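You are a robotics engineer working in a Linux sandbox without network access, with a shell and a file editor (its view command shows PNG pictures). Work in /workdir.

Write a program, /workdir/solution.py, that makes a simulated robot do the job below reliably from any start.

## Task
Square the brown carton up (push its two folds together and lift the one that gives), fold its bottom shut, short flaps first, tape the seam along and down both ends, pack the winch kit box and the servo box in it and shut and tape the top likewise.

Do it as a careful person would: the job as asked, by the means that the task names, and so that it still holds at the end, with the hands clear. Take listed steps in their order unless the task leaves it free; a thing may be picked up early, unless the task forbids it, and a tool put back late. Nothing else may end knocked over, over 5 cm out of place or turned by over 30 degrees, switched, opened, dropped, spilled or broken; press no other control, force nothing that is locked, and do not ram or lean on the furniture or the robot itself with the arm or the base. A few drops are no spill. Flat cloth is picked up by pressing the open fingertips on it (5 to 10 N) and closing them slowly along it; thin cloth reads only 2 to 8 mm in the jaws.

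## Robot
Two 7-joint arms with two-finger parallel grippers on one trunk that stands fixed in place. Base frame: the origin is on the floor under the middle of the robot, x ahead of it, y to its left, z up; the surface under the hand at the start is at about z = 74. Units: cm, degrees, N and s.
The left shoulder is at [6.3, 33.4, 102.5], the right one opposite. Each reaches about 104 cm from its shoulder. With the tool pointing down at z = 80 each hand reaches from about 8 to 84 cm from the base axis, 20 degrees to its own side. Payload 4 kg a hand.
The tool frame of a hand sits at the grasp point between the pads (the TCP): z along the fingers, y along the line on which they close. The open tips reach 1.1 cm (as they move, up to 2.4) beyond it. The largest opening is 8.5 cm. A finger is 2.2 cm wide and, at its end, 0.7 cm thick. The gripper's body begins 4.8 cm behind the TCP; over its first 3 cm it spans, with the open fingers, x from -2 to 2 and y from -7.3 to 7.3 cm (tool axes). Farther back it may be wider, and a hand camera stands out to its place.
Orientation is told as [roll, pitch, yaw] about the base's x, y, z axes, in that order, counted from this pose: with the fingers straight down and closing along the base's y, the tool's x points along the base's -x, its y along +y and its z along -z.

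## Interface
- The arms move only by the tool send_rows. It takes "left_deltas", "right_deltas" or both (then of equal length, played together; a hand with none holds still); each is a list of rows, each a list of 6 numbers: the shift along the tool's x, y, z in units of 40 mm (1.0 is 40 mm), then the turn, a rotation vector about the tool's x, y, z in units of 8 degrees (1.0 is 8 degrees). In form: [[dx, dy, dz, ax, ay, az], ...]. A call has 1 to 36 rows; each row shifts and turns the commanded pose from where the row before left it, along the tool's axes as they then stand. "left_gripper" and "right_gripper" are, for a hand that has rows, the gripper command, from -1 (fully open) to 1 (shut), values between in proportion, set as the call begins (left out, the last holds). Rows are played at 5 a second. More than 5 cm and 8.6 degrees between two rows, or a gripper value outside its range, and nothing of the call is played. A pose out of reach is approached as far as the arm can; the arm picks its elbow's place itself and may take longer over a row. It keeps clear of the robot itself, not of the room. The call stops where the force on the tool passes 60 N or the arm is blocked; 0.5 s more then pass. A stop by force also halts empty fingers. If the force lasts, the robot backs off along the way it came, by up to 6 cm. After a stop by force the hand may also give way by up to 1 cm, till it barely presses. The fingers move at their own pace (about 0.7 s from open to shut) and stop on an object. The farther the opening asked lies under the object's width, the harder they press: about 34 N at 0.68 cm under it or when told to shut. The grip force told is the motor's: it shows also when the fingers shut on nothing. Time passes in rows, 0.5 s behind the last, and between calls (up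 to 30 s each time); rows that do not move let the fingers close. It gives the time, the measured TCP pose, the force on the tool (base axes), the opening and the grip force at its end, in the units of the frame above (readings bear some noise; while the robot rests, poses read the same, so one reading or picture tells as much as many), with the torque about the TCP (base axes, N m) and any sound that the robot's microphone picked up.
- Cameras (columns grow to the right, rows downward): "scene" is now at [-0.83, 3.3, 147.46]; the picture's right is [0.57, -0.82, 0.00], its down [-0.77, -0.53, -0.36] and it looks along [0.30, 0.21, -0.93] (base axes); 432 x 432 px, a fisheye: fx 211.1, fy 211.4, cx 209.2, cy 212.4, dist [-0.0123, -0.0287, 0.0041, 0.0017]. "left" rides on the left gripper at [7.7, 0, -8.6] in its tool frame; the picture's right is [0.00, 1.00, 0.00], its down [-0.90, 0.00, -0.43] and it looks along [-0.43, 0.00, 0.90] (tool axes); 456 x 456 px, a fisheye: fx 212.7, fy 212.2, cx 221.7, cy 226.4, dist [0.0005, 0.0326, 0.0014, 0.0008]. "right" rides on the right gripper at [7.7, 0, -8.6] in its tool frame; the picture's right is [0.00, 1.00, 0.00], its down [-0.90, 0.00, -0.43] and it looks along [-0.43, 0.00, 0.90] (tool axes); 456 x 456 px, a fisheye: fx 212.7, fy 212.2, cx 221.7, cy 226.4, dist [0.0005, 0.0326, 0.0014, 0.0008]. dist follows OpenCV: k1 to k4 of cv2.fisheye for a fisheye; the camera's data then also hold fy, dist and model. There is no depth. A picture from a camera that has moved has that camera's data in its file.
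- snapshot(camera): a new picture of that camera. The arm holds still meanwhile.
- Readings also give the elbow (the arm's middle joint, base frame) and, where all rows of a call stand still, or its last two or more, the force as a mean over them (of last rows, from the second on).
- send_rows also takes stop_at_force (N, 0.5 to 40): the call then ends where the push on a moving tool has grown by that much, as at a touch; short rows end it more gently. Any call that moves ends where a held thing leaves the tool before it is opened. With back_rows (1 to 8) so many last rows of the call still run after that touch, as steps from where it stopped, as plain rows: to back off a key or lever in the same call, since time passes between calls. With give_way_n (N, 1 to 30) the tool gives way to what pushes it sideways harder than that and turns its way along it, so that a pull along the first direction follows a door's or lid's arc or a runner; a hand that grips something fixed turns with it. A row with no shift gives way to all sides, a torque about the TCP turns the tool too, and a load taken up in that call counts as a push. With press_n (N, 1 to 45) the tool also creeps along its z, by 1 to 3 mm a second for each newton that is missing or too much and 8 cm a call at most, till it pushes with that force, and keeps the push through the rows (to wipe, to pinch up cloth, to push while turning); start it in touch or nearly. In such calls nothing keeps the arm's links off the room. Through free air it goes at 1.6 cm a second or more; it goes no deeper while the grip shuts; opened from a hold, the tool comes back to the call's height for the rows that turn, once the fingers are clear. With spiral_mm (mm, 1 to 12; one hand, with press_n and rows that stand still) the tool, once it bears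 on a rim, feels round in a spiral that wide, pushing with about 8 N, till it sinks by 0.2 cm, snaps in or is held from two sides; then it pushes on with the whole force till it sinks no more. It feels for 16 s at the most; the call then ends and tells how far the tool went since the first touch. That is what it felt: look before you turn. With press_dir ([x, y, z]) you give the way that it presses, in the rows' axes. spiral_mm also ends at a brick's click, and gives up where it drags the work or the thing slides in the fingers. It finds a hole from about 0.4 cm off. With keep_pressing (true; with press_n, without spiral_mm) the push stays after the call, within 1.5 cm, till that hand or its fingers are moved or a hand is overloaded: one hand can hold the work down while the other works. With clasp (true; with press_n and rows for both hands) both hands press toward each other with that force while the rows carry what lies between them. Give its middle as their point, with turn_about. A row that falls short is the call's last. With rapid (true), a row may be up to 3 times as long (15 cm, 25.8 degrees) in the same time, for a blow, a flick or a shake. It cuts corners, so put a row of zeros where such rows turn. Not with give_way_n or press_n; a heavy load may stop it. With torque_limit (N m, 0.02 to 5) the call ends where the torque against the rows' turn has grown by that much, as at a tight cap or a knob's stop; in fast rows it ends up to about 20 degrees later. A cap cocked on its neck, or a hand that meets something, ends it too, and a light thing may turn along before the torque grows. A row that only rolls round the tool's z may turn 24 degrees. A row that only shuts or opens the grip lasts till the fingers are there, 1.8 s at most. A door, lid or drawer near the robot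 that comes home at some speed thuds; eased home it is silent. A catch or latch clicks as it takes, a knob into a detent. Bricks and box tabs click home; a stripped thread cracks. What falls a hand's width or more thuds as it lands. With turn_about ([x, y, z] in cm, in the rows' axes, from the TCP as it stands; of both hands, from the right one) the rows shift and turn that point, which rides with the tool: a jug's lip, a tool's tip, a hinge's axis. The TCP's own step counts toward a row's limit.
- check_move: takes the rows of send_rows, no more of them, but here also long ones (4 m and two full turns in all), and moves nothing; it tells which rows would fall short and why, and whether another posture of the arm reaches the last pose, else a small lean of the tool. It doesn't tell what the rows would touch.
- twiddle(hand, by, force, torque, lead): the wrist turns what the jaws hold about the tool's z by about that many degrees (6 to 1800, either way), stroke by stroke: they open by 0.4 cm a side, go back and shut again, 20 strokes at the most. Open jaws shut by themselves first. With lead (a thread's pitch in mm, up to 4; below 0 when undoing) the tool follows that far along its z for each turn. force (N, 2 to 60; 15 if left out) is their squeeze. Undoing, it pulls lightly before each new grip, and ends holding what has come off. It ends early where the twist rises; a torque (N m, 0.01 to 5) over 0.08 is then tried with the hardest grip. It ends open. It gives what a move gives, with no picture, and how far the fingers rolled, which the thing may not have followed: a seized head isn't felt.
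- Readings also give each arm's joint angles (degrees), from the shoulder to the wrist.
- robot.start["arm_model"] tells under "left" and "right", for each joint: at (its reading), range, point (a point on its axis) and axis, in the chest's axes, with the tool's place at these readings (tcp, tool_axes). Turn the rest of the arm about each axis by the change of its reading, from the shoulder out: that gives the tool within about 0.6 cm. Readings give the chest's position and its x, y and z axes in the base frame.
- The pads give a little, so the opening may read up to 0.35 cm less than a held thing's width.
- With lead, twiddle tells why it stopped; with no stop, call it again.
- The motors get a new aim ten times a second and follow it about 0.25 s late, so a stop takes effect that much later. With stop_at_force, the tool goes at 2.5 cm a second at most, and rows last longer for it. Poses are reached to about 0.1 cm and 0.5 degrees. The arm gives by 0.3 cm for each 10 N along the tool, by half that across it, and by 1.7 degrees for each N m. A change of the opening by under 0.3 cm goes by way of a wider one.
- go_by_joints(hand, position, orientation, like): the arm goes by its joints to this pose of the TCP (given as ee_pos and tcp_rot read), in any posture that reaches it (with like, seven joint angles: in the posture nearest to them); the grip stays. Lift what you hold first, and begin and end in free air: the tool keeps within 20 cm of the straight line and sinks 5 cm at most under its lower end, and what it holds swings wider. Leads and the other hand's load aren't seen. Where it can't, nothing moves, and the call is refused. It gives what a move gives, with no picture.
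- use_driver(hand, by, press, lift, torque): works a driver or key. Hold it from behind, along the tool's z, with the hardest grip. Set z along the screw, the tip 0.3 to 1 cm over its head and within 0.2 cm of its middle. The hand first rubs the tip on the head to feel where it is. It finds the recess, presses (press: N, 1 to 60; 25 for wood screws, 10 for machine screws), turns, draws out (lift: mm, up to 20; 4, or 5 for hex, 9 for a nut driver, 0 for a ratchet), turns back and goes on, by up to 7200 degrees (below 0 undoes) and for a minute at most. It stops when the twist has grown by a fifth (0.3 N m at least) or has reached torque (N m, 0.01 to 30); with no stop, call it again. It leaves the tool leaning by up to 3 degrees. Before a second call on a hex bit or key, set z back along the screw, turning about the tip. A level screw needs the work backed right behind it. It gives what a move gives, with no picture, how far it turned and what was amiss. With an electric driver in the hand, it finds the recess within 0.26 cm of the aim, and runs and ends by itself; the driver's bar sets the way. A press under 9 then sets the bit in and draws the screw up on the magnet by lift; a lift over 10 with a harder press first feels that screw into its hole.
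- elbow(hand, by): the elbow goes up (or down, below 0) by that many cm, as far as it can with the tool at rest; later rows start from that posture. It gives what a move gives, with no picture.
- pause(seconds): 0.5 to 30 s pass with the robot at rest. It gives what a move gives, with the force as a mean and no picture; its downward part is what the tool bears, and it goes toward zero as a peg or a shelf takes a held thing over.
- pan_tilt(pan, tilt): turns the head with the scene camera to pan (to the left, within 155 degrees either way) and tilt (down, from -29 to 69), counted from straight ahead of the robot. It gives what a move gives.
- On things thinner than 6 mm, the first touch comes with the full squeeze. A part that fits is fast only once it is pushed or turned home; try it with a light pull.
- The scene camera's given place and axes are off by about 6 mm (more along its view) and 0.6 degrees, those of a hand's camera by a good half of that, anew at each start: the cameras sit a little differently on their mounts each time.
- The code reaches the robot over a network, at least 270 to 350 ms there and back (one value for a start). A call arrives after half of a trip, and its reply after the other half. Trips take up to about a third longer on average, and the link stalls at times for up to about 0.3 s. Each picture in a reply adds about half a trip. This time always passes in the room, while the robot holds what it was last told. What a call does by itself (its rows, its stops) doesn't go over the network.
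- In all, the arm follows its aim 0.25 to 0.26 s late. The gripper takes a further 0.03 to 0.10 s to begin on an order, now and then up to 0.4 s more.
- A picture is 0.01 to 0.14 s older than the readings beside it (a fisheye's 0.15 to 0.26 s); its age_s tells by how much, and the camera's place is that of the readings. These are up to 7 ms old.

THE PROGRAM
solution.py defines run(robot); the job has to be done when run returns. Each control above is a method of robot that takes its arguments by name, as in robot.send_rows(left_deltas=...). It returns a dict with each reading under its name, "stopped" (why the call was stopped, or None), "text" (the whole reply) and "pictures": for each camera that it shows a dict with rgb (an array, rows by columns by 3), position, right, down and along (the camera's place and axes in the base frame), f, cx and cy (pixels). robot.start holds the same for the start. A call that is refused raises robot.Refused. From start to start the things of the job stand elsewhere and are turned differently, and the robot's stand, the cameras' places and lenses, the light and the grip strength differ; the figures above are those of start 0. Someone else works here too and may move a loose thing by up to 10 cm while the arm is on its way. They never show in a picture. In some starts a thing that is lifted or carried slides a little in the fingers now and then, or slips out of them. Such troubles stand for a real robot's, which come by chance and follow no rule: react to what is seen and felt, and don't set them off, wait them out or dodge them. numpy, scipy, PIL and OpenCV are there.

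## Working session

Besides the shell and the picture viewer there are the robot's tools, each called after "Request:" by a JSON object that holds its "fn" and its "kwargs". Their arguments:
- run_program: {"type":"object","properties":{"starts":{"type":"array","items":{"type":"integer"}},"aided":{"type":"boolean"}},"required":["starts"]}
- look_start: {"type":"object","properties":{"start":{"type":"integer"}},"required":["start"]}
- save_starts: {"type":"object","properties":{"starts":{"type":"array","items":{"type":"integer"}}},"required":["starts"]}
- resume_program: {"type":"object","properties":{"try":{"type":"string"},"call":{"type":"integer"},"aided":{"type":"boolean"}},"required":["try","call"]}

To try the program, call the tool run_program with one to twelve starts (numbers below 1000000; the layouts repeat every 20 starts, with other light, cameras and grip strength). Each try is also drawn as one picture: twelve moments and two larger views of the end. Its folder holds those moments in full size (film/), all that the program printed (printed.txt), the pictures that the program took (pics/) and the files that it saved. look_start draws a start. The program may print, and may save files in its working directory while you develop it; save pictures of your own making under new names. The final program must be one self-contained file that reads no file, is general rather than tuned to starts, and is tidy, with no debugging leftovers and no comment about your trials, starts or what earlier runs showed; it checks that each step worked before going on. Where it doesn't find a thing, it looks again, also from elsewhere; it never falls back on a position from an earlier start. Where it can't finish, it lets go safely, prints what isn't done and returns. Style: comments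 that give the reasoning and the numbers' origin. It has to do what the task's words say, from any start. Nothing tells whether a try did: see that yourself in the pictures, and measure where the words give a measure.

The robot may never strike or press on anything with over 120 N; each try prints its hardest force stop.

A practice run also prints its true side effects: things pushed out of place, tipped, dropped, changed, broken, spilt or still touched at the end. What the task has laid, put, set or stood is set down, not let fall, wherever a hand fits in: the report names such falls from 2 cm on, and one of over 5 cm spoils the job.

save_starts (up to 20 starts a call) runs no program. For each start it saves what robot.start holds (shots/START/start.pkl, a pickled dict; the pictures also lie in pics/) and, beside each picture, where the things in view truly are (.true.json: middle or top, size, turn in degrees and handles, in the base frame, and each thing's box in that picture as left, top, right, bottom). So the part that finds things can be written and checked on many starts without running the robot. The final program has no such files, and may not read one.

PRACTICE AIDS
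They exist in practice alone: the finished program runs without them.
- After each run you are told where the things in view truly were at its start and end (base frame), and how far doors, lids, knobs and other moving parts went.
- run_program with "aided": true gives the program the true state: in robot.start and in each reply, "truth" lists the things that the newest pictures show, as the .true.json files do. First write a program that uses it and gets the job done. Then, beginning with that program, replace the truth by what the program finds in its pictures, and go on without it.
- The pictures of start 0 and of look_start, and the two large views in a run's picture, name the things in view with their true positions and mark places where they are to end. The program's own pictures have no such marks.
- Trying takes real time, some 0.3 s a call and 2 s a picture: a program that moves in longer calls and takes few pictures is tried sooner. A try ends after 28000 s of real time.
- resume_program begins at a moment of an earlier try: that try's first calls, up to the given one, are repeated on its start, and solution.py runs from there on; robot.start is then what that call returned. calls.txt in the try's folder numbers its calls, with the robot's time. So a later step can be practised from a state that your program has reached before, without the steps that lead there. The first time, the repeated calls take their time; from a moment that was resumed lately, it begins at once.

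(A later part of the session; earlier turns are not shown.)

```bash
cd /workdir; ls; ls dev runs | head -120
```

```text
crop.py
dev
last.sh
lg.sh
mk.sh
mont.py
pics
runs
shots
solution.py
start0
tmp
dev:
base.py
close.py
e1.py
e10.py
e11.py
e12.py
e13.py
e14.py
e15.py
e16.py
e17.py
e18.py
e19.py
e2.py
e20.py
e21.py
e22.py
e23.py
e24.py
e25.py
e26.py
e27.py
e28.py
e29.py
e3.py
e4.py
e5.py
e6.py
e7.py
e8.py
e9.py
flap.py
gun.py
kin.py
lay.py
nw.py
sq.py
turn.py
vis.py

runs:
002_start4
003_start11
004_start11
005_start11
006_start11
007_start11
008_start12
009_start11
010_start11
011_start11
012_start11
013_start12
014_start12
015_start12
016_start12
017_start12
018_start12
019_start12
020_start12
021_start12
022_start12
023_start12
024_start12
025_start12
026_start12
027_start12
028_start12
029_start12
030_start12
031_start12
032_start12
033_start12
034_start12
035_start12
036_start12
037_start12
038_start12
039_start12
040_start12
041_start12
042_start12
043_start12
044_start12
045_start12
046_start12
```

```bash
cd /workdir; cat dev/base.py dev/kin.py dev/gun.py
```

```text
import math, time, json, pickle
import numpy as np
import cv2
from scipy.spatial.transform import Rotation as Rot, Slerp
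from PIL import Image
np.set_printoptions(precision=2, suppress=True, linewidth=160)
R0 = np.diag([-1.0, 1.0, -1.0])
def V(*a): return np.array(a, float)
def unit(v): v=np.asarray(v,float); return v/np.linalg.norm(v)
def rot(axis, deg): return Rot.from_rotvec(unit(axis)*math.radians(deg)).as_matrix()
X,Y,Z=np.eye(3)
def frame(z, y=None, x=None):
    z=unit(z)
    if y is not None:
        y=unit(np.asarray(y,float)-z*np.dot(y,z)); x=np.cross(y,z)
    else:
        x=unit(np.asarray(x,float)-z*np.dot(x,z)); y=np.cross(z,x)
    return np.column_stack([x,y,z])
def rpy2R(r): return Rot.from_euler('xyz', r, degrees=True).as_matrix()@R0
def R2rpy(R): return Rot.from_matrix(R@R0).as_euler('xyz', degrees=True)
class Bot:
    def __init__(s, robot):
        s.r=robot; s.last=robot.start; s.cmd={}
        for h in ('left','right'): s.cmd[h]=s.pose(h)
        s.n=0; s.held={}; s.arm={h:Arm(robot.start,h) for h in s.cmd} if 'arm_model' in robot.start else {h:Arm(ARM0,h) for h in s.cmd}
    def pose(s,h): return np.array(s.last[h+'_ee_pos'],float), rpy2R(s.last[h+'_tcp_rot'])
    def force(s,h): return np.array(s.last[h+'_wrist_force'],float)
    def gap(s,h): return s.last[h+'_finger_gap']
    def call(s,name,**k):
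        r=getattr(s.r,name)(**k)
        if 'left_ee_pos' in r: s.last=r
        s.n+=1
        ex=[l for l in r.get('text','').split('\n') if not l.startswith(('left_','right_','time_s','chest','head','truth','left joints','right joints','stopped','stops so far')) and l.strip()]
        if ex: log('TEXT',s.n,ex[:3])
        return r
    def rows(s,h,path):
        p,R=s.cmd[h]; out=[]
        for q,Q in path:
            out.append(list(R.T@(q-p)/4)+list(Rot.from_matrix(R.T@Q).as_rotvec(degrees=True)/8))
            p,R=q,Q
        return [[float(x) for x in r] for r in out]
    def play(s,paths,grip={},**k):
        n=max(len(p) for p in paths.values())
        paths={h:list(p)+[p[-1]]*(n-len(p)) for h,p in paths.items()}
        for i in range(0,n,36):
            a={h+'_deltas':s.rows(h,p[i:i+36]) for h,p in paths.items()}
            a.update({h+'_gripper':g for h,g in grip.items()})
            r=s.call('send_rows',**a,**k)
            for h,p in paths.items():
                s.cmd[h]=p[i:i+36][-1]
                if r['stopped'] or 'press_n' in k or 'give_way_n' in k: s.cmd[h]=s.pose(h)
            for h in paths:
                e=np.linalg.norm(s.pose(h)[0]-s.cmd[h][0])
                if e>1.5: log('LAG',h,round(e,1),r[h+'_joint angles'],r['text'][:150] if not r['text'].startswith('time') else '')
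                if not s.held.get(h) and np.linalg.norm(s.force(h))<2.5: s.cmd[h]=s.pose(h)
            if r['stopped'] and 'left the tool' in r['stopped'] and not any(s.held.get(h) for h in paths):
                return s.play({h:s.line(h,*p[i+int(np.argmin([np.linalg.norm(q-s.cmd[h][0]) for q,_ in p[i:i+36]])):]) for h,p in paths.items()},grip,**k)
            if r['stopped']: log('STOP',r['stopped'][:70]); break
        return r
    def line(s,h,*wps,step=4.0,turn=8.0,start=None):
        p,R=start or s.cmd[h]; path=[]
        for q,Q in wps:
            q=p if q is None else np.asarray(q,float); Q=R if Q is None else Q
            rv=Rot.from_matrix(R.T@Q).as_rotvec()
            n=max(1,math.ceil(np.linalg.norm(q-p)/step),math.ceil(math.degrees(np.linalg.norm(rv))/turn))
            for i in range(1,n+1):
                path.append((p+(q-p)*i/n, R@Rot.from_rotvec(rv*i/n).as_matrix()))
            p,R=q,Q
        return path
    def move(s,h,p=None,R=None,grip=None,step=4.0,turn=8.0,**k):
        return s.play({h:s.line(h,(p,R),step=step,turn=turn)},{} if grip is None else {h:grip},**k)
    def grip(s,h,g,n=1): return s.play({h:[s.cmd[h]]*n},{h:g})
    def joints(s,h,p,R,like=None):
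        k=dict(hand=h,position=[float(x) for x in p],orientation=[float(x) for x in R2rpy(R)])
        if like is not None: k['like']=[float(x) for x in like]
        r=s.call('go_by_joints',**k); s.cmd[h]=s.pose(h); return r
    def snap(s,cam,name=None):
        r=s.r.snapshot(camera=cam); pic=r['pictures'][cam]
        if name:
            Image.fromarray(pic['rgb']).save(name+'.png'); pickle.dump(pic,open(name+'.pkl','wb'))
        if 'truth' in r: s.truth=r['truth']
        return pic
    def show(s,tag='',hs=('left','right'),q=False):
        l=s.last; t=f"[{tag}] #{s.n}"
        for h in hs:
            t+=f" {h[0].upper()} {np.round(l[h+'_ee_pos'],1).tolist()} F{l[h+'_wrist_force']} g{l[h+'_finger_gap']}"
            if q: t+=f" q{np.round(l[h+'_joint angles']).astype(int).tolist()}"
        log(t)
    def q(s,h): return np.array(s.last[h+'_joint angles'],float)
    def enter(s,h,*wps):
        path=[wps[0]]+s.line(h,*wps[1:],start=wps[0])
        r=s.arm[h].best(path,s.q(h))
        log('enter',h,[(round(a[0]),round(a[1]),np.round(a[2]).astype(int).tolist()) for a in r[:1]])
        s.joints(h,*wps[0],like=r[0][2]); s.move(h,*wps[0])
def log(*a):
    print(*a,file=open('log.txt','a'))
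def look_R(d, up=Z):
    """tool rotation so that the camera looks along d with picture-up = up"""
    d=unit(d); dn=-unit(up-d*np.dot(up,d)); rt=np.cross(dn,d)
    C=np.column_stack([rt,dn,d]); Ct=np.column_stack([[0,1,0],[-.902,0,-.4317],[-.4317,0,.902]])
    U,_,Wt=np.linalg.svd(C@Ct.T); return U@Wt
CAM=V(7.7,0,-8.6)
def look_pose(c,t,up=Z):
    R=look_R(np.asarray(t,float)-c,up); return np.asarray(c,float)-R@CAM,R
def things(tr):
    if isinstance(tr,dict): tr=tr['things']
    return {t['name']:t for t in tr}
def state(b,tag='',cams=('scene',)):
    T={}
    for c in cams:
        b.snap(c,tag+'_'+c if tag else None); T.update(things(b.truth))
    s=f'<{tag}> '
    for n,t in sorted(T.items()):
        if 'now' in t: s+=n.replace('brown carton ','').replace(' flap','').replace('bottom','B').replace('top','T').replace(' wall','W').replace(' ','')+f"={t['now']:.0f} "
    for n,t in T.items():
        if n=='brown carton': s+=f"| {t['centre']} yaw {t['yaw']} tilt {t['tilt']}"
        elif 'tape' in n and 'gun' not in n: s+='\n    '+str({k:v for k,v in t.items() if k not in('box',)})
    log(s)
    return T
ARM0={'arm_model': {'left': {'at': [0.3, 34.49, -42.75, 70.79, 22.79, 83.01, 139.45], 'range': [[-175.0, 175.0], [-126.0, 126.0], [-175.0, 175.0], [2.0, 145.0], [-175.0, 175.0], [-117.0, 117.0], [-175.0, 175.0]], 'point': [[6.0, 33.0, -12.84], [6.0, 33.54, 0.0], [17.92, 34.11, 17.34], [29.47, 33.58, 34.92], [44.84, 19.67, 32.64], [52.82, 12.83, 31.35], [52.81, 12.81, 14.6]], 'axis': [[0.0, 0.0, -1.0], [0.0053, 1.0, 0.0], [0.5663, -0.003, 0.8242], [0.5634, 0.7313, -0.3844], [0.7544, -0.645, -0.1215], [0.6498, 0.7601, 0.0], [0.0001, -0.0001, -1.0]], 'slides': [False, False, False, False, False, False, False], 'tcp': [52.81, 12.81, 0.4], 'tool_axes': [[-1.0, -0.0004, -0.0001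], [-0.0004, 1.0, -0.0001], [0.0001, -0.0001, -1.0]]}, 'right': {'at': [-39.38, 32.76, -79.32, 84.62, 32.15, 88.76, 141.26], 'range': [[-175.0, 175.0], [-126.0, 126.0], [-175.0, 175.0], [2.0, 145.0], [-175.0, 175.0], [-117.0, 117.0], [-175.0, 175.0]], 'point': [[6.0, -33.0, -12.84], [5.66, -33.42, 0.0], [14.05, -41.13, 17.69], [22.52, -47.93, 35.72], [38.44, -34.46, 35.63], [46.69, -27.82, 35.41], [46.7, -27.8, 18.66]], 'axis': [[0.0, 0.0, 1.0], [0.6344, 0.773, 0.0], [-0.4182, 0.3433, -0.841], [-0.5212, 0.6675, 0.5317], [-0.7799, -0.6256, 0.0209], [-0.6257, 0.78, -0.0003], [-0.0008, -0.0002, 1.0]], 'slides': [False, False, False, False, False, False, False], 'tcp': [46.71, -27.8, 4.46], 'tool_axes': [[-1.0, 0.0, -0.0008], [0.0, 1.0, 0.0002], [0.0008, 0.0002, -1.0]]}}, 'chest position': [0.0, -0.01, 102.48]}
def tilt(inward,deg):
    a=math.radians(deg); return frame(-Z*math.cos(a)+inward*math.sin(a),x=-inward*math.cos(a)-Z*math.sin(a))
def corner(R): return R[:,2]*2.4-R[:,0]*1.1

def G(gap): return float(1-2*gap/8.5)
def tiplen(gap): return float(np.interp(gap,[0,3,5,7,8.5],[2.4,2.3,2.05,1.6,1.1]))
def _rod(a,t):
    c,s=math.cos(t),math.sin(t); x,y,z=a; C=1-c
    return np.array([[c+x*x*C,x*y*C-z*s,x*z*C+y*s],[y*x*C+z*s,c+y*y*C,y*z*C-x*s],[z*x*C-y*s,z*y*C+x*s,c+z*z*C]])
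def _log(R):
    v=np.array([R[2,1]-R[1,2],R[0,2]-R[2,0],R[1,0]-R[0,1]])/2; s=np.linalg.norm(v); c=(np.trace(R)-1)/2
    if s<1e-6: return v if c>0 else Rot.from_matrix(R).as_rotvec()
    return v/s*math.atan2(s,c)
class Arm:
    def __init__(s,start,h):
        m=start['arm_model'][h]; o=np.array(start['chest position'])
        s.at=np.array(m['at']); s.lim=np.array(m['range']); s.pt=np.array(m['point'])+o
        s.ax=np.array([unit(a) for a in m['axis']]); s.tcp=np.array(m['tcp'])+o
        U,_,W=np.linalg.svd(np.array(m['tool_axes']).T); s.R=U@W; s.side=1 if h=='left' else -1
        s.mid=s.lim.mean(1); s.half=(s.lim[:,1]-s.lim[:,0])/2
    def fk(s,q):
        R=np.eye(3); t=np.zeros(3); P=np.empty((7,3)); A=np.empty((7,3)); d=np.radians(q-s.at)
        for i in range(7):
            P[i]=R@s.pt[i]+t; A[i]=R@s.ax[i]
            R=R@_rod(s.ax[i],d[i]); t=P[i]-R@s.pt[i]
        return R@s.tcp+t,R@s.R,P,A
    def ik(s,p,R,q,iters=40,centre=0.0):
        q=np.array(q,float)
        for it in range(iters):
            t,Q,P,A=s.fk(q); e=np.r_[(p-t)/30,_log(R@Q.T)]
            n=np.linalg.norm(e)
            if n<3e-4 and (not centre or it>iters-15): break
            J=np.vstack([np.cross(A,t-P).T/30,A.T]); Ji=J.T@np.linalg.inv(J@J.T+1e-3*np.eye(6))
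            dq=Ji@(e*min(1,.5/max(n,1e-9)))
            if centre and it<=iters-15:
                u=np.clip((q-s.mid)/s.half,-1.3,1.3); g=-centre*(u**5+.08*u)
                dq+=g-Ji@(J@g)
            q=q+np.degrees(dq)
            if centre: q[::2]=(q[::2]+180)%360-180
        return q,n<3e-3
    def margin(s,q): return float(np.min(s.half-np.abs(q-s.mid)))
    def postures(s,p,R,n=24):
        rng=np.random.default_rng(0); out=[]
        for k in range(n):
            q=np.array([rng.uniform(-90,90),rng.uniform(10,90),rng.uniform(-120,120),90,rng.uniform(-80,80),70,rng.uniform(-150,150)])
            q,ok=s.ik(p,R,q,60,.3)
            if ok and s.margin(q)>3 and q[5]>0: out.append(q)
        return out
    def track(s,q,path):
        qs=[]
        for p,R in path:
            q,ok=s.ik(p,R,q,10)
            if not ok: return None
            qs.append(q)
        return np.array(qs)
    def best(s,path,qnow=None):
        res=[]
        for q in s.postures(*path[0]):
            qs=s.track(q,path)
            if qs is None: continue
            m=min(s.margin(x) for x in qs); el=np.array([s.fk(x)[2][3] for x in qs[::3]])
            sc=min(m,25)+min(el[:,2].min()-105,15)*.5+min((el[:,1]*s.side).min()-25,5)*.7
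            if s.side>0: sc-=3*max(0,el[:,1].max()-42)
            if qnow is not None: sc-=np.abs(q-qnow).sum()*.01
            res.append((sc,m,q,el[0]))
        res.sort(key=lambda r:-r[0]); return res
def gunR(beta,pull=-X):
    """tool rotation with gun upright; u points away from pull, beta below level"""
    a=math.radians(beta); u=-pull*math.cos(a)-Z*math.sin(a); w=-pull*math.sin(a)+Z*math.cos(a)
    return np.column_stack([-u,w,-np.cross(u,w)])
ROLLER=V(-19.6,-3.35,0)
def gunpose(c,beta,pull=-X):
    R=gunR(beta,pull); return c-R@ROLLER,R
```

```bash
cd /workdir; for f in sq e11 turn e12 flap e16 close; do echo "### $f"; cat dev/$f.py; done
```

```text
### sq
def square(b,c,el,over=150,dbg=True):
    RL=tilt(-el,7); RR=tilt(el,-2)
    pl=c+el*11.0-corner(RL)+Z*.32; pr=c-el*27-corner(RR)+Z*.2
    b.play({h:[b.cmd[h]] for h in b.cmd},{'left':1,'right':1})
    b.enter('right',(pr+Z*20,RR),(pr,RR),(pr+el*10+Z*15,tilt(el,-38)),(pr+el*20+Z*8,tilt(el,-45))); b.enter('left',(pl+Z*20,RL),(pl,RL),(pl-el*8,tilt(-el,42)))
    b.play({'left':b.line('left',(pl+Z*3+el*.5,RL),(pl+el*.5,RL),(pl,RL),step=2),'right':b.line('right',(pr+Z*3,RR),(pr,RR),step=2)}); b.show('at')
    b.move('right',pr+el*3,stop_at_force=4,step=.3)
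    d=[float(x) for x in RR.T@el]
    b.move('right',b.cmd['right'][0]+Z*2.5,RR,step=.2,press_n=28,press_dir=d); b.show(f'up')
    b.move('right',b.cmd['right'][0]+Z*3,RR,step=.3,press_n=8,press_dir=d); b.show(f'up')
    if dbg: state(b,f'u')
    A0=c+el*11.0; side=V(-1.1,0,1.7)
    p,R=b.pose('right'); C=p+R@side; log('C',(C-A0)@el,C[2]-74)
    def poses(a):
        A=A0-el*np.interp(a,[20,110],[0,9]); r=math.radians(a)
        D=math.hypot(22+15*math.cos(r),15*math.sin(r))+.3; g=math.atan2(15*math.sin(r),22+15*math.cos(r))+math.radians(2)
        C=A+D*(-math.cos(g)*el+math.sin(g)*Z)+Z*.4
        RR=tilt(el,-math.degrees(g)*np.interp(a,[20,40],[.2,1]))
        tl=np.interp(a,[70,110],[7,40]); RL=tilt(-el,tl); h=.1+2.2*math.sin(math.radians(tl))
        return (A+Z*h+el*np.interp(a,[45,90,115],[0,.35,1.0])-corner(RL),RL),(C-RR@side,RR)
    for a0,a1 in ((23,45),(45,70),(70,90),(90,110)):
        ps=[poses(a) for a in np.arange(a0,a1+.1,2)]
        b.play({'left':[p[0] for p in ps],'right':[p[1] for p in ps]}); b.show(str(a1))
        if dbg: state(b,f'a{a1}')
    p,R=b.cmd['right']
    b.move('right',p-Z*3,step=.2,stop_at_force=3); b.show('down')
    if dbg: state(b,'d1')
    p,R=b.cmd['right']; pl,RL=b.cmd['left']
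    def arc(a): r=math.radians(a); return 15*(-math.cos(r)*el+math.sin(r)*Z)
    path=lambda a0,a1:[(p+arc(a)-arc(110)-Z*.2,R) for a in np.arange(a0,a1+.1,2)]
    b.play({'right':path(112,120),'left':b.line('left',(pl+el*4+Z*1.5,RL),step=1)}); b.show('120')
    if dbg: state(b,'d2')
    b.move('left',pl+el*14+Z*14)
    b.play({'right':path(122,over)}); b.show('over')
    if dbg: state(b,'d3')
    b.play({'right':path(100,over)[::-1]}); b.move('right',b.cmd['right'][0]-el*8+Z*3); b.show('off')
    state(b,'d4')
### e11
def run(robot):
    b=Bot(robot)
    ef=rot(Z,-5)@X; el=np.cross(Z,ef)
    p,R=b.cmd['right']; pl,RL=b.cmd['left']
    def arc(a): r=math.radians(a); return 15*(-math.cos(r)*el+math.sin(r)*Z)
    path=lambda a0,a1:[(p+arc(a)-arc(116),R) for a in np.arange(a0,a1+.1,1.5)]
    b.move('left',pl+el*10+Z*12)
    b.play({'right':path(117,140)},stop_at_force=10); b.show('over'); state(b,'d3')
    b.play({'right':path(120,132)[::-1]}); b.show('120'); state(b)
    b.play({'right':path(105,120)[::-1]}); b.show('105'); state(b)
    b.move('right',b.cmd['right'][0]-el*3+Z*1.2,step=.5); b.show('off'); state(b)
    b.move('right',b.cmd['right'][0]-el*3+Z*.3,step=.5); b.show('off'); state(b)
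    b.move('right',b.cmd['right'][0]-el*3+Z*.3,step=.5); b.show('off'); state(b)
    b.move('right',b.cmd['right'][0]-el*5+Z*2,step=.5); b.show('off'); state(b,'d4')
    b.call('pause',seconds=20); state(b)
### turn
def turn(b,c,el,hw,a0,a1,to,gap=5,force=8,top=92):
    """c: clasp point on the axis; el: axis to the left; hands roll from a0 to a1 (0: cameras up)"""
    def pose(h,mid,ang,out=0):
        s=1 if h=='left' else -1; t=np.interp(abs(ang),[0,20,80,100,160,180],[20,20,0,0,-30,-30])
        R=rot(el,ang)@frame(-s*el,x=Z)@rot(Y,-t); t=math.radians(t)
        return mid+s*el*(hw+out)+rot(el,ang)@Z*math.sin(t)*tiplen(gap)+s*el*(tiplen(gap)*math.cos(t)+1.1*abs(math.sin(t))),R
    n=int(abs(a1-a0)/5)
    way_=[(c+Z*(top-c[2])*u,a0) for u in np.linspace(0,1,7)[1:]]
    way_+=[(V(*(c+(to-c)*u)[:2],top),a0+(a1-a0)*u) for u in np.linspace(0,1,n+1)[1:]]
    way_+=[(V(*to[:2],z),a1) for z in np.linspace(top,to[2]+1,7)[1:]]
    b.play({h:[b.cmd[h]] for h in b.cmd},{h:G(gap) for h in b.cmd})
    for h in ('right','left'):
        p,R=pose(h,c,a0,3); b.enter(h,(p+Z*18,R),(p,R),*[pose(h,m,a) for m,a in way_[5::3]])
    b.play({h:b.line(h,pose(h,c,a0,3),pose(h,c,a0,1.2),step=2.5) for h in b.cmd})
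    b.play({h:b.line(h,pose(h,c,a0,-1.5),step=.3) for h in b.cmd},stop_at_force=2.5); b.show('touch'); state(b,'q0')
    def go(ws,m0,a0):
        for i in range(0,len(ws),36):
            for h in b.cmd: b.cmd[h]=pose(h,m0,a0)
            r=b.play({h:[pose(h,m,a) for m,a in ws[i:i+36]] for h in b.cmd},clasp=True,press_n=force); m0,a0=ws[i:i+36][-1]
            log([l for l in r['text'].split('\n') if not l.startswith(('left_','right_','time','chest','head','truth'))][:3])
    go([(c,a0)]*4,c,a0); b.show('clasp'); state(b)
    go(way_,c,a0); b.show('turned',q=True); state(b,'q1')
    go([(to+Z*z,a1) for z in (.7,.4,.1,-.1)],to+Z,a1); b.show('down'); state(b,'q2')
    b.play({h:b.line(h,(b.cmd[h][0]+el*(3 if h=='left' else -3),None),step=.7) for h in b.cmd}); b.show('off'); T=state(b,'q3')
    b.play({h:b.line(h,(b.cmd[h][0]+el*(3 if h=='left' else -3)+Z*22,None)) for h in b.cmd})
    return T
### e12
def run(robot):
    b=Bot(robot)
    ef=rot(Z,-5)@X; el=np.cross(Z,ef)
    b.move('right',b.cmd['right'][0]+Z*10-el*8)
    c=V(44.35,-15.55,81.7)
    turn(b,c,el,11.2,0,90,c+el*3+Z*(12.65-7.7))
    state(b,'end',('scene',))
### flap
def flap_pose(H,inward,f,r,lean=20,clear=0):
    a=math.radians(f); u=Z*math.cos(a)+inward*math.sin(a); n=-inward*math.cos(a)+Z*math.sin(a)
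    R=tilt(inward,lean)
    return H+u*r+n*(.18+clear+1.1*abs(R[:,0]@n))-R[:,2]*2.4,R
### e16
def run(robot):
    b=Bot(robot)
    ef=rot(Z,-5)@X; el=np.cross(Z,ef)
    c=V(44.85,-12.7,91.35); S={'left':1,'right':-1}
    P=lambda h,f,cl=0:flap_pose(c+S[h]*el*11.15,-S[h]*el,f,5.5,np.interp(f,[100,150,165],[20,8,3]),clear=cl)
    def go(f0,f1,**k): b.play({h:[P(h,f) for f in np.linspace(f0,f1,16)] for h in S},**k)
    go(0,60)
    for f in (145,152,160,168):
        go(60,f); b.show(); state(b); go(f,60); state(b)
### close
S={'left':1,'right':-1}
DELTA=20
def swivel(b,c,el,to,deg):
    h='right'; ef=np.cross(el,Z)
    def pose(u):
        Q=rot(Z,deg*u); n=Q@-ef
        return V(*(c+(to-c)*u+n*7.67)[:2],96.2),frame(-Z,y=n)
    path=[pose(u) for u in np.linspace(0,1,30)]
    p,R=path[0]
    b.grip(h,G(4)); b.enter(h,(p+Z*10,R),*path[::3])
    b.move(h,p,R,step=2); b.grip(h,1)
    b.play({h:path})
    b.grip(h,G(3)); b.move(h,b.cmd[h][0]+Z*10); return state(b,'sw')
def longs(b,c,e):
    el=np.cross(Z,e)
    P=lambda h,f,cl=0:flap_pose(c+S[h]*el*7.67,-S[h]*el,f,5.0,30,clear=cl)
    b.play({h:[b.cmd[h]] for h in S},{h:1 for h in S})
    for h in ('right','left'):
        p,R=P(h,0,2); b.enter(h,(p+Z*8,R),(p,R),P(h,90))
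    b.play({h:b.line(h,P(h,0,2),P(h,0,.3),step=2) for h in S})
    b.play({h:[P(h,f) for f in np.arange(0,99,4)] for h in S}); b.show('long'); state(b)
    b.play({h:[P(h,f) for f in np.arange(96,30,-8)]+b.line(h,(P(h,30)[0]+Z*10+el*S[h]*10,None),start=P(h,32)) for h in S})
def gp(c,e,s,z,be,side=0):
    R=gunR(be,-e); return c+e*s+Z*z+np.cross(Z,e)*side-R@ROLLER,R@rot(Y,DELTA)
def take_gun(b,g,yaw,c,e):
    u=rot(Z,yaw)@X; w=np.cross(Z,u)
    p=g-u*5.5-w*1.7; R=frame(-Z,y=w)@rot(Y,DELTA)
    up=[(p+Z*12,R),gp(c,e,-4,-3,75,-22),gp(c,e,8,8,88,-10),gp(c,e,14,6,90)]
    b.grip('right',G(6)); b.enter('right',(p+Z*12,R),(p,R),*up,gp(c,e,12.5,-5,90),gp(c,e,4,1.2,85),gp(c,e,-12,1.2,47),gp(c,e,-12.5,-7,47))
    b.move('right',p,R,step=2); b.grip('right',1); b.held['right']=True; b.show('gun',q=True)
    return up
def hold(b,c,e):
    R=frame(-Z,x=-e); p=c-e*7
    b.grip('left',G(6.5)); b.enter('left',(p+Z*12,R),(p,R),(c+np.cross(Z,e)*6,tilt(-np.cross(Z,e),35)))
    b.move('left',p+Z*7); b.move('left',p+Z*1.6,step=.4)
    b.play({'left':[b.cmd['left']]*4},press_n=16,keep_pressing=True); b.show('hold')
```

```bash
cd /workdir; for f in e24 e25 nw e29 vis lay; do echo "### $f"; cat dev/$f.py; done; cat mk.sh lg.sh last.sh
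```

```text
### e24
GR=rot(Y,17)@rot(Z,180); ROLLER=V(-18.9,-3.35,.7)
def gp(c,e,s,z,be,side=0):
    R=gunR(be,-e); return c+e*s+Z*z+np.cross(Z,e)*side-R@ROLLER,R@GR
def about(a,b,k,n):
    (p0,R0_),(p1,R1)=a,b
    rv=Rot.from_matrix(R0_.T@R1).as_rotvec(); out=[]
    for u in np.linspace(0,1,n+1)[1:]:
        R=R0_@Rot.from_rotvec(rv*u).as_matrix(); out.append(((p0+R0_@k)*(1-u)+(p1+R1@k)*u-R@k,R))
    return out
def run(robot):
    b=Bot(robot)
    ef=rot(Z,-5)@X; el=np.cross(Z,ef)
    c=V(44.85,-12.7,0); to=V(46,-12,0); psi=12
    b.play({h:b.line(h,(b.cmd[h][0]+Z*10+Y*S[h]*10,None)) for h in S})
    T=swivel(b,c,el,to,95+psi)
    c=(V(*T['brown carton front bottom flap']['centre'])+V(*T['brown carton back bottom flap']['centre']))/2; c[2]=91.72; log('c',c)
    e=rot(Z,psi+.5)@X; el=np.cross(Z,e)
    longs(b,c,e); c[2]=91.9
    g=lambda s,z,be:gp(c,e,s,z,be)
    u=rot(Z,14)@X; w=np.cross(Z,u)
    p=V(48,-48.9,77.6)-u*4.8-w*1.7; R=frame(-Z,y=w)@GR
    b.enter('left',(V(45,20,104),b.cmd['left'][1])); b.grip('right',G(6)); b.joints('right',p+Z*12,R,like=[-50,60,-58,90,50,85,-10]); b.show('over',q=True)
    b.move('right',p,R,step=2); b.show('at'); b.grip('right',1); b.held['right']=True; b.show('gun',q=True); b.snap('right','grasp')
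    Rg=frame(-Z,y=rot(Z,-25)@Y); M=(V(54,-26,106)-Rg@ROLLER,Rg@GR)
    path=b.line('right',(p+Z*2,R),step=.5)+b.line('right',(p+Z*8,R),(V(36,p[1]+3,102),R),M,step=3,turn=6,start=(p+Z*2,R))+about(M,g(4,14,90),V(0,0,-10),24)
    b.play({'right':path}); b.move('right',*g(15,9,90),step=3); b.show('lift',q=True); state(b,'up',('scene','right'))
    # left hold, finger line 45 deg to the seam, leaning
    d=rot(Z,135)@e; RL=tilt(-d,20); pl=c-e*6.5-RL@V(1.1,0,tiplen(8))
    b.grip('left',G(8)); b.enter('left',(pl+Z*12,RL),(pl,RL),(c+el*6,tilt(-el,35)))
    b.move('left',pl+Z*6); b.move('left',pl,step=.4)
    b.play({'left':[b.cmd['left']]*4},press_n=14,press_dir=[float(x) for x in RL.T@-Z],keep_pressing=True); b.show('hold',q=True); state(b,'hold')
    b.move('right',*g(14.5,-5.5,90),step=2); b.move('right',*g(11,-5.5,90),step=.3,stop_at_force=3); b.show('wall',q=True)
    s0=(b.pose('right')[0]-g(0,0,90)[0])@e; log('s0',s0); k=.9; s0-=1.2
    path=b.line('right',g(s0+k,-5.5,90),g(s0+k,0,90),step=.5)+[g(s0+k*math.cos(a),k*math.sin(a),90) for a in np.radians(np.arange(15,91,15))]
    b.play({'right':path}); b.move('right',*g(3,k,90),step=.7); b.show('top'); state(b,'t1')
    b.grip('left',G(8.5)); b.move('left',b.cmd['left'][0]+Z*5,step=1.5)
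    R=tilt(-el,35); p=c+el*5.8-R@V(1.1,0,tiplen(7))
    b.play({'left':b.line('left',(b.cmd['left'][0]+el*12+Z*3,None),(p+Z*5+el*5,R),(p+Z*1,R),step=3)},{'left':G(7)})
    b.play({'left':[b.cmd['left']]*7},press_n=10,press_dir=[float(x) for x in R.T@-Z],keep_pressing=True); b.show('hold2'); state(b,'t2')
    s1=s0-22.7
    k=.7; b.move('right',*g(s1+3,k,42),step=.7,turn=2.5); b.show('near',q=True); state(b,'t3')
    path=b.line('right',g(s1,k,42),step=.5)+[g(s1-k*math.sin(a),k*math.cos(a),42) for a in np.radians(np.arange(15,91,15))]
    b.play({'right':path}); b.show('corner'); state(b,'t4')
    b.move('right',*g(s1-k,-6.5,42),step=.5); b.show('down',q=True); state(b,'t5')
    for be in (48,54,60,66,72,80):
        a=math.radians(be); off=max(k,-1.2*math.cos(a)+2.45*math.sin(a)+.2,-10.5*math.cos(a)+5.95*math.sin(a)+(5.6**2-min(5.6,10.5*math.sin(a)+5.95*math.cos(a)-6.5)**2)**.5)
        b.move('right',*g(s1-off,-6.5,be),step=.5,turn=2); b.show(f'b{be}'); state(b,f'b{be}')
    b.move('right',*g(s1-6,-2,75),step=1); b.show('away'); state(b,'t6')
### e25
GR=rot(Y,17)@rot(Z,180); ROLLER=V(-18.9,-3.35,.7)
def gp(c,e,s,z,be,side=0):
    R=gunR(be,-e); return c+e*s+Z*z+np.cross(Z,e)*side-R@ROLLER,R@GR
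def run(robot):
    b=Bot(robot); b.held['right']=True
    c=V(45.5,-12,91.9); e=rot(Z,12.7)@X; el=np.cross(Z,e)
    g=lambda s,z,be:gp(c,e,s,z,be)
    b.cmd['right']=g(15,9,90)
    d=rot(Z,135)@e; RL=tilt(-d,20); pl=c-e*6.5-RL@V(1.1,0,tiplen(8)); RL=RL@rot(Z,180)
    R=tilt(-el,35); p=c+el*5.8-R@V(1.1,0,tiplen(7)); R=R@rot(Z,180)
    b.grip('left',G(8)); b.enter('left',(pl+Z*12+el*18,RL),(pl+Z*12,RL),(pl,RL),(p,R))
    b.move('left',pl+Z*12); b.move('left',pl+Z*6); b.move('left',pl,step=.4)
    b.play({'left':[b.cmd['left']]*4},press_n=14,press_dir=[float(x) for x in RL.T@-Z],keep_pressing=True); b.show('hold',q=True); state(b,'hold')
    b.move('right',*g(14.5,-6,90),step=2); b.move('right',*g(11,-6,90),step=.3,stop_at_force=3); b.show('wall',q=True)
    s0=(b.pose('right')[0]-g(0,0,90)[0])@e; log('s0',s0); k=.9; s0-=1.2; b.cmd['right']=b.pose('right')
    path=b.line('right',g(s0+k,-6,90),g(s0+k,0,90),step=.5)+[g(s0+k*math.cos(a),k*math.sin(a),90) for a in np.radians(np.arange(15,91,15))]
    b.play({'right':path}); b.move('right',*g(5,k,90),step=.7); b.show('top'); state(b,'t1')
    b.grip('left',G(8.5)); b.move('left',b.cmd['left'][0]+Z*5,step=1.5)
    b.play({'left':b.line('left',(b.cmd['left'][0]+el*12+Z*3,None),(p+Z*5+el*5+e*0,R),(p+Z*1,R),step=3)},{'left':G(7)})
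    b.play({'left':[b.cmd['left']]*7},press_n=12,press_dir=[float(x) for x in R.T@-Z],keep_pressing=True); b.show('hold2',q=True); state(b,'t2')
    for s,be,k in ((0,75,.8),(-4,60,.7),(-8,45,.5)):
        b.move('right',*g(s,k,be),step=.7,turn=2.5); b.show('near',q=True)
    state(b,'t3')
### nw
GR=rot(Y,17)@rot(Z,180); ROLLER=V(-18.9,-3.35,.7)
def gp(c,e,s,z,be,side=0):
    R=gunR(be,-e); return c+e*s+Z*z+np.cross(Z,e)*side-R@ROLLER,R@GR
class NW:
    def __init__(s,robot):
        s.b=b=Bot(robot); b.held['right']=True; s.h='right'
        s.c=V(45.5,-12,91.9); s.e=rot(Z,12.7)@X; s.el=np.cross(Z,s.e)
        b.cmd['right']=s.g(-8,.8,45)
    def g(s,a,z,be): return gp(s.c,s.e,a,z,be)
    def at(s):
        p,R=s.b.pose(s.h); r=p+R@GR.T@ROLLER-s.c; return r@s.e,r[2],r@s.el
    def sh(s,t):
        b=s.b; T=V(*b.last['right_ft_torque']); F=b.force(s.h)
        log(t,np.round(s.at(),2),'F',np.round([F@s.e,F[2]+4.3,F@s.el],1),'T',np.round([T@s.e,T[2],T@s.el],2),b.gap(s.h),b.force('left'))
    def go(s,a,z,be,step=.5,turn=2.5,**k):
        b=s.b; b.play({s.h:b.line(s.h,s.g(a,z,be),step=step,turn=turn)+[s.g(a,z,be)]*3},**k); s.sh(f'{a:.1f},{z:.1f},{be}')
    def pr(s,a,z,be,d,f,step=.7,turn=2.5,n=0):
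        b=s.b; h=s.h; b.cmd[h]=b.pose(h); p=s.at()
        a=p[0] if a is None else a; z=p[1] if z is None else z
        b.play({h:b.line(h,s.g(a,z,be),step=step,turn=turn)+[s.g(a,z,be)]*n},press_n=f,press_dir=[float(x) for x in b.cmd[h][1].T@unit(d)]); s.sh(f'p {a:.1f},{z:.1f},{be}')
### e29
def run(robot):
    n=NW(robot); b=n.b; go=n.go; e=n.e; h='right'
    b.cmd['right']=b.pose('right')
    n.pr(None,None,90,-Z,8,n=3)
    n.pr(2,None,80,-Z,9); n.pr(-7,None,70,-Z,9); n.pr(-9,None,58,-Z,10);  n.pr(-10.8,None,44,-Z,10)
    B=44; s1=-11.2; k=1.2
    b.cmd[h]=b.pose(h); z=n.at()[1]
    path=b.line(h,*[n.g(s1-k*math.sin(a),z-k+k*math.cos(a),B) for a in np.radians([0,20,40,60,75])],n.g(s1-1.8,-.6,B),n.g(s1-1.8,-1.4,B),step=.4)
    b.play({h:path}); n.sh('hop')
    n.pr(None,None,B,e,6,n=4)
    n.pr(None,-5.8,B,e,6,step=.4)
    for be in (50,54,58,62,66,70): n.pr(None,-5.8,be,e,5,turn=1.5)
    b.cmd[h]=b.pose(h); s=n.at()[0]
    go(s-2,-6,60); go(-15,2,60); go(-15,9,60); go(-16,12,90); state(b,'c',('scene','left'))
### vis
import numpy as np, cv2, pickle, json, math
from PIL import Image
def project(pic,P):
    d=np.asarray(P,float)-pic['position']
    x=d@pic['right']; y=d@pic['down']; z=d@pic['along']
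    r=np.hypot(x,y)+1e-12; th=np.arctan2(r,z); k=pic['dist']; t2=th*th
    td=th*(1+t2*(k[0]+t2*(k[1]+t2*(k[2]+t2*k[3]))))
    return np.stack([pic['cx']+pic['f']*td*x/r, pic['cy']+pic['fy']*td*y/r],-1)
def ray(pic,uv):
    uv=np.asarray(uv,float)
    a=(uv[...,0]-pic['cx'])/pic['f']; b=(uv[...,1]-pic['cy'])/pic['fy']
    td=np.hypot(a,b)+1e-12; th=td.copy(); k=pic['dist']
    for _ in range(12):
        t2=th*th; th=td/(1+t2*(k[0]+t2*(k[1]+t2*(k[2]+t2*k[3]))))
    s=np.sin(th)/td
    return (a*s)[...,None]*pic['right']+(b*s)[...,None]*pic['down']+np.cos(th)[...,None]*pic['along']
def ortho(pic,o,u,v,ur,vr,res):
    U,Vv=np.meshgrid(np.arange(ur[0],ur[1],res),np.arange(vr[0],vr[1],res))
    P=np.asarray(o,float)+U[...,None]*np.asarray(u,float)+Vv[...,None]*np.asarray(v,float)
    m=project(pic,P).astype(np.float32)
    return cv2.remap(pic['rgb'],m[...,0],m[...,1],cv2.INTER_CUBIC)
def grid(im,ur,vr,res,step=1):
    im=im.copy()
    for u in np.arange(math.ceil(ur[0]/step)*step,ur[1],step):
        c=int(round((u-ur[0])/res)); im[::4,c%im.shape[1]]=(0,255,255); cv2.putText(im,f'{u:g}',(c+2,12),0,.4,(0,0,255),1)
    for v in np.arange(math.ceil(vr[0]/step)*step,vr[1],step):
        c=int(round((v-vr[0])/res)); im[c%im.shape[0],::4]=(0,255,255); cv2.putText(im,f'{v:g}',(2,c-2),0,.4,(0,0,255),1)
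    return im
def load(f):
    if f.endswith('.pkl'): return pickle.load(open(f,'rb'))
    p=json.load(open(f[:-4]+'.json')); p={k:(np.array(v) if isinstance(v,list) else v) for k,v in p.items()}
    p['rgb']=np.array(Image.open(f).convert('RGB')); return p
def gam(im,g=.6): return (255*(im/255.)**g).astype(np.uint8)
### lay
import json,numpy as np,math
from PIL import Image,ImageDraw
def truth(n):
    T={}
    for c in ('left','scene','right'):
        for t in json.load(open(f'/workdir/shots/{n}/pics/000_{c}.true.json'))['things']: T[t['name']]=t
    return T
if __name__=='__main__':
    S=2.2; W,H=320,230; im=Image.new('RGB',(W*5,H*4),'white'); d=ImageDraw.Draw(im)
    for n in range(20):
        T=truth(n); ox,oy=n%5*W,n//5*H
        P=lambda p:(ox+W/2-20-p[1]*S,oy+H-5-p[0]*S)
        def rect(c,yaw,a0,a1,b0,b1,col):
            u=np.array([math.cos(math.radians(yaw)),math.sin(math.radians(yaw))]); v=np.array([-u[1],u[0]]); c=np.array(c[:2])
            d.polygon([P(c+u*a+v*b) for a,b in((a0,b0),(a1,b0),(a1,b1),(a0,b1))],outline=col)
        d.rectangle([ox,oy,ox+W,oy+H],outline='grey'); d.text((ox+3,oy+3),str(n),fill='black')
        for y in(33,-33,0): x,y_=P((6 if y else 0,y)); d.ellipse([x-4,y_-4,x+4,y_+4],fill='black')
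        for k,t in T.items():
            if k=='brown carton': rect(t['centre'],t['yaw'],-11,26,-12.65,12.65,'brown')
            elif 'size' in t and 'centre' in t: rect(t['centre'],t['yaw'],-t['size'][0]/2,t['size'][0]/2,-t['size'][1]/2,t['size'][1]/2,{'r':'red','w':'green','s':'blue','c':'black'}.get(k[0],'grey'))
            elif 'corners' in t: d.polygon([P(c) for c in t['corners']],outline='teal')
    im.save('/workdir/tmp/lay.png')
#!/bin/bash
cat dev/base.py dev/kin.py dev/gun.py "$@" > solution.py && python3 -c "import ast;ast.parse(open('solution.py').read())"
#!/bin/bash
date +%T; sed -e 's/[a-z]*[BT]=-*0 //g' $(/workdir/last.sh)/log.txt | grep -v '^STOP stopped in row .*changed' | cut -c1-${1:-260}
#!/bin/bash
ls -d /workdir/runs/* | sort | tail -1
```

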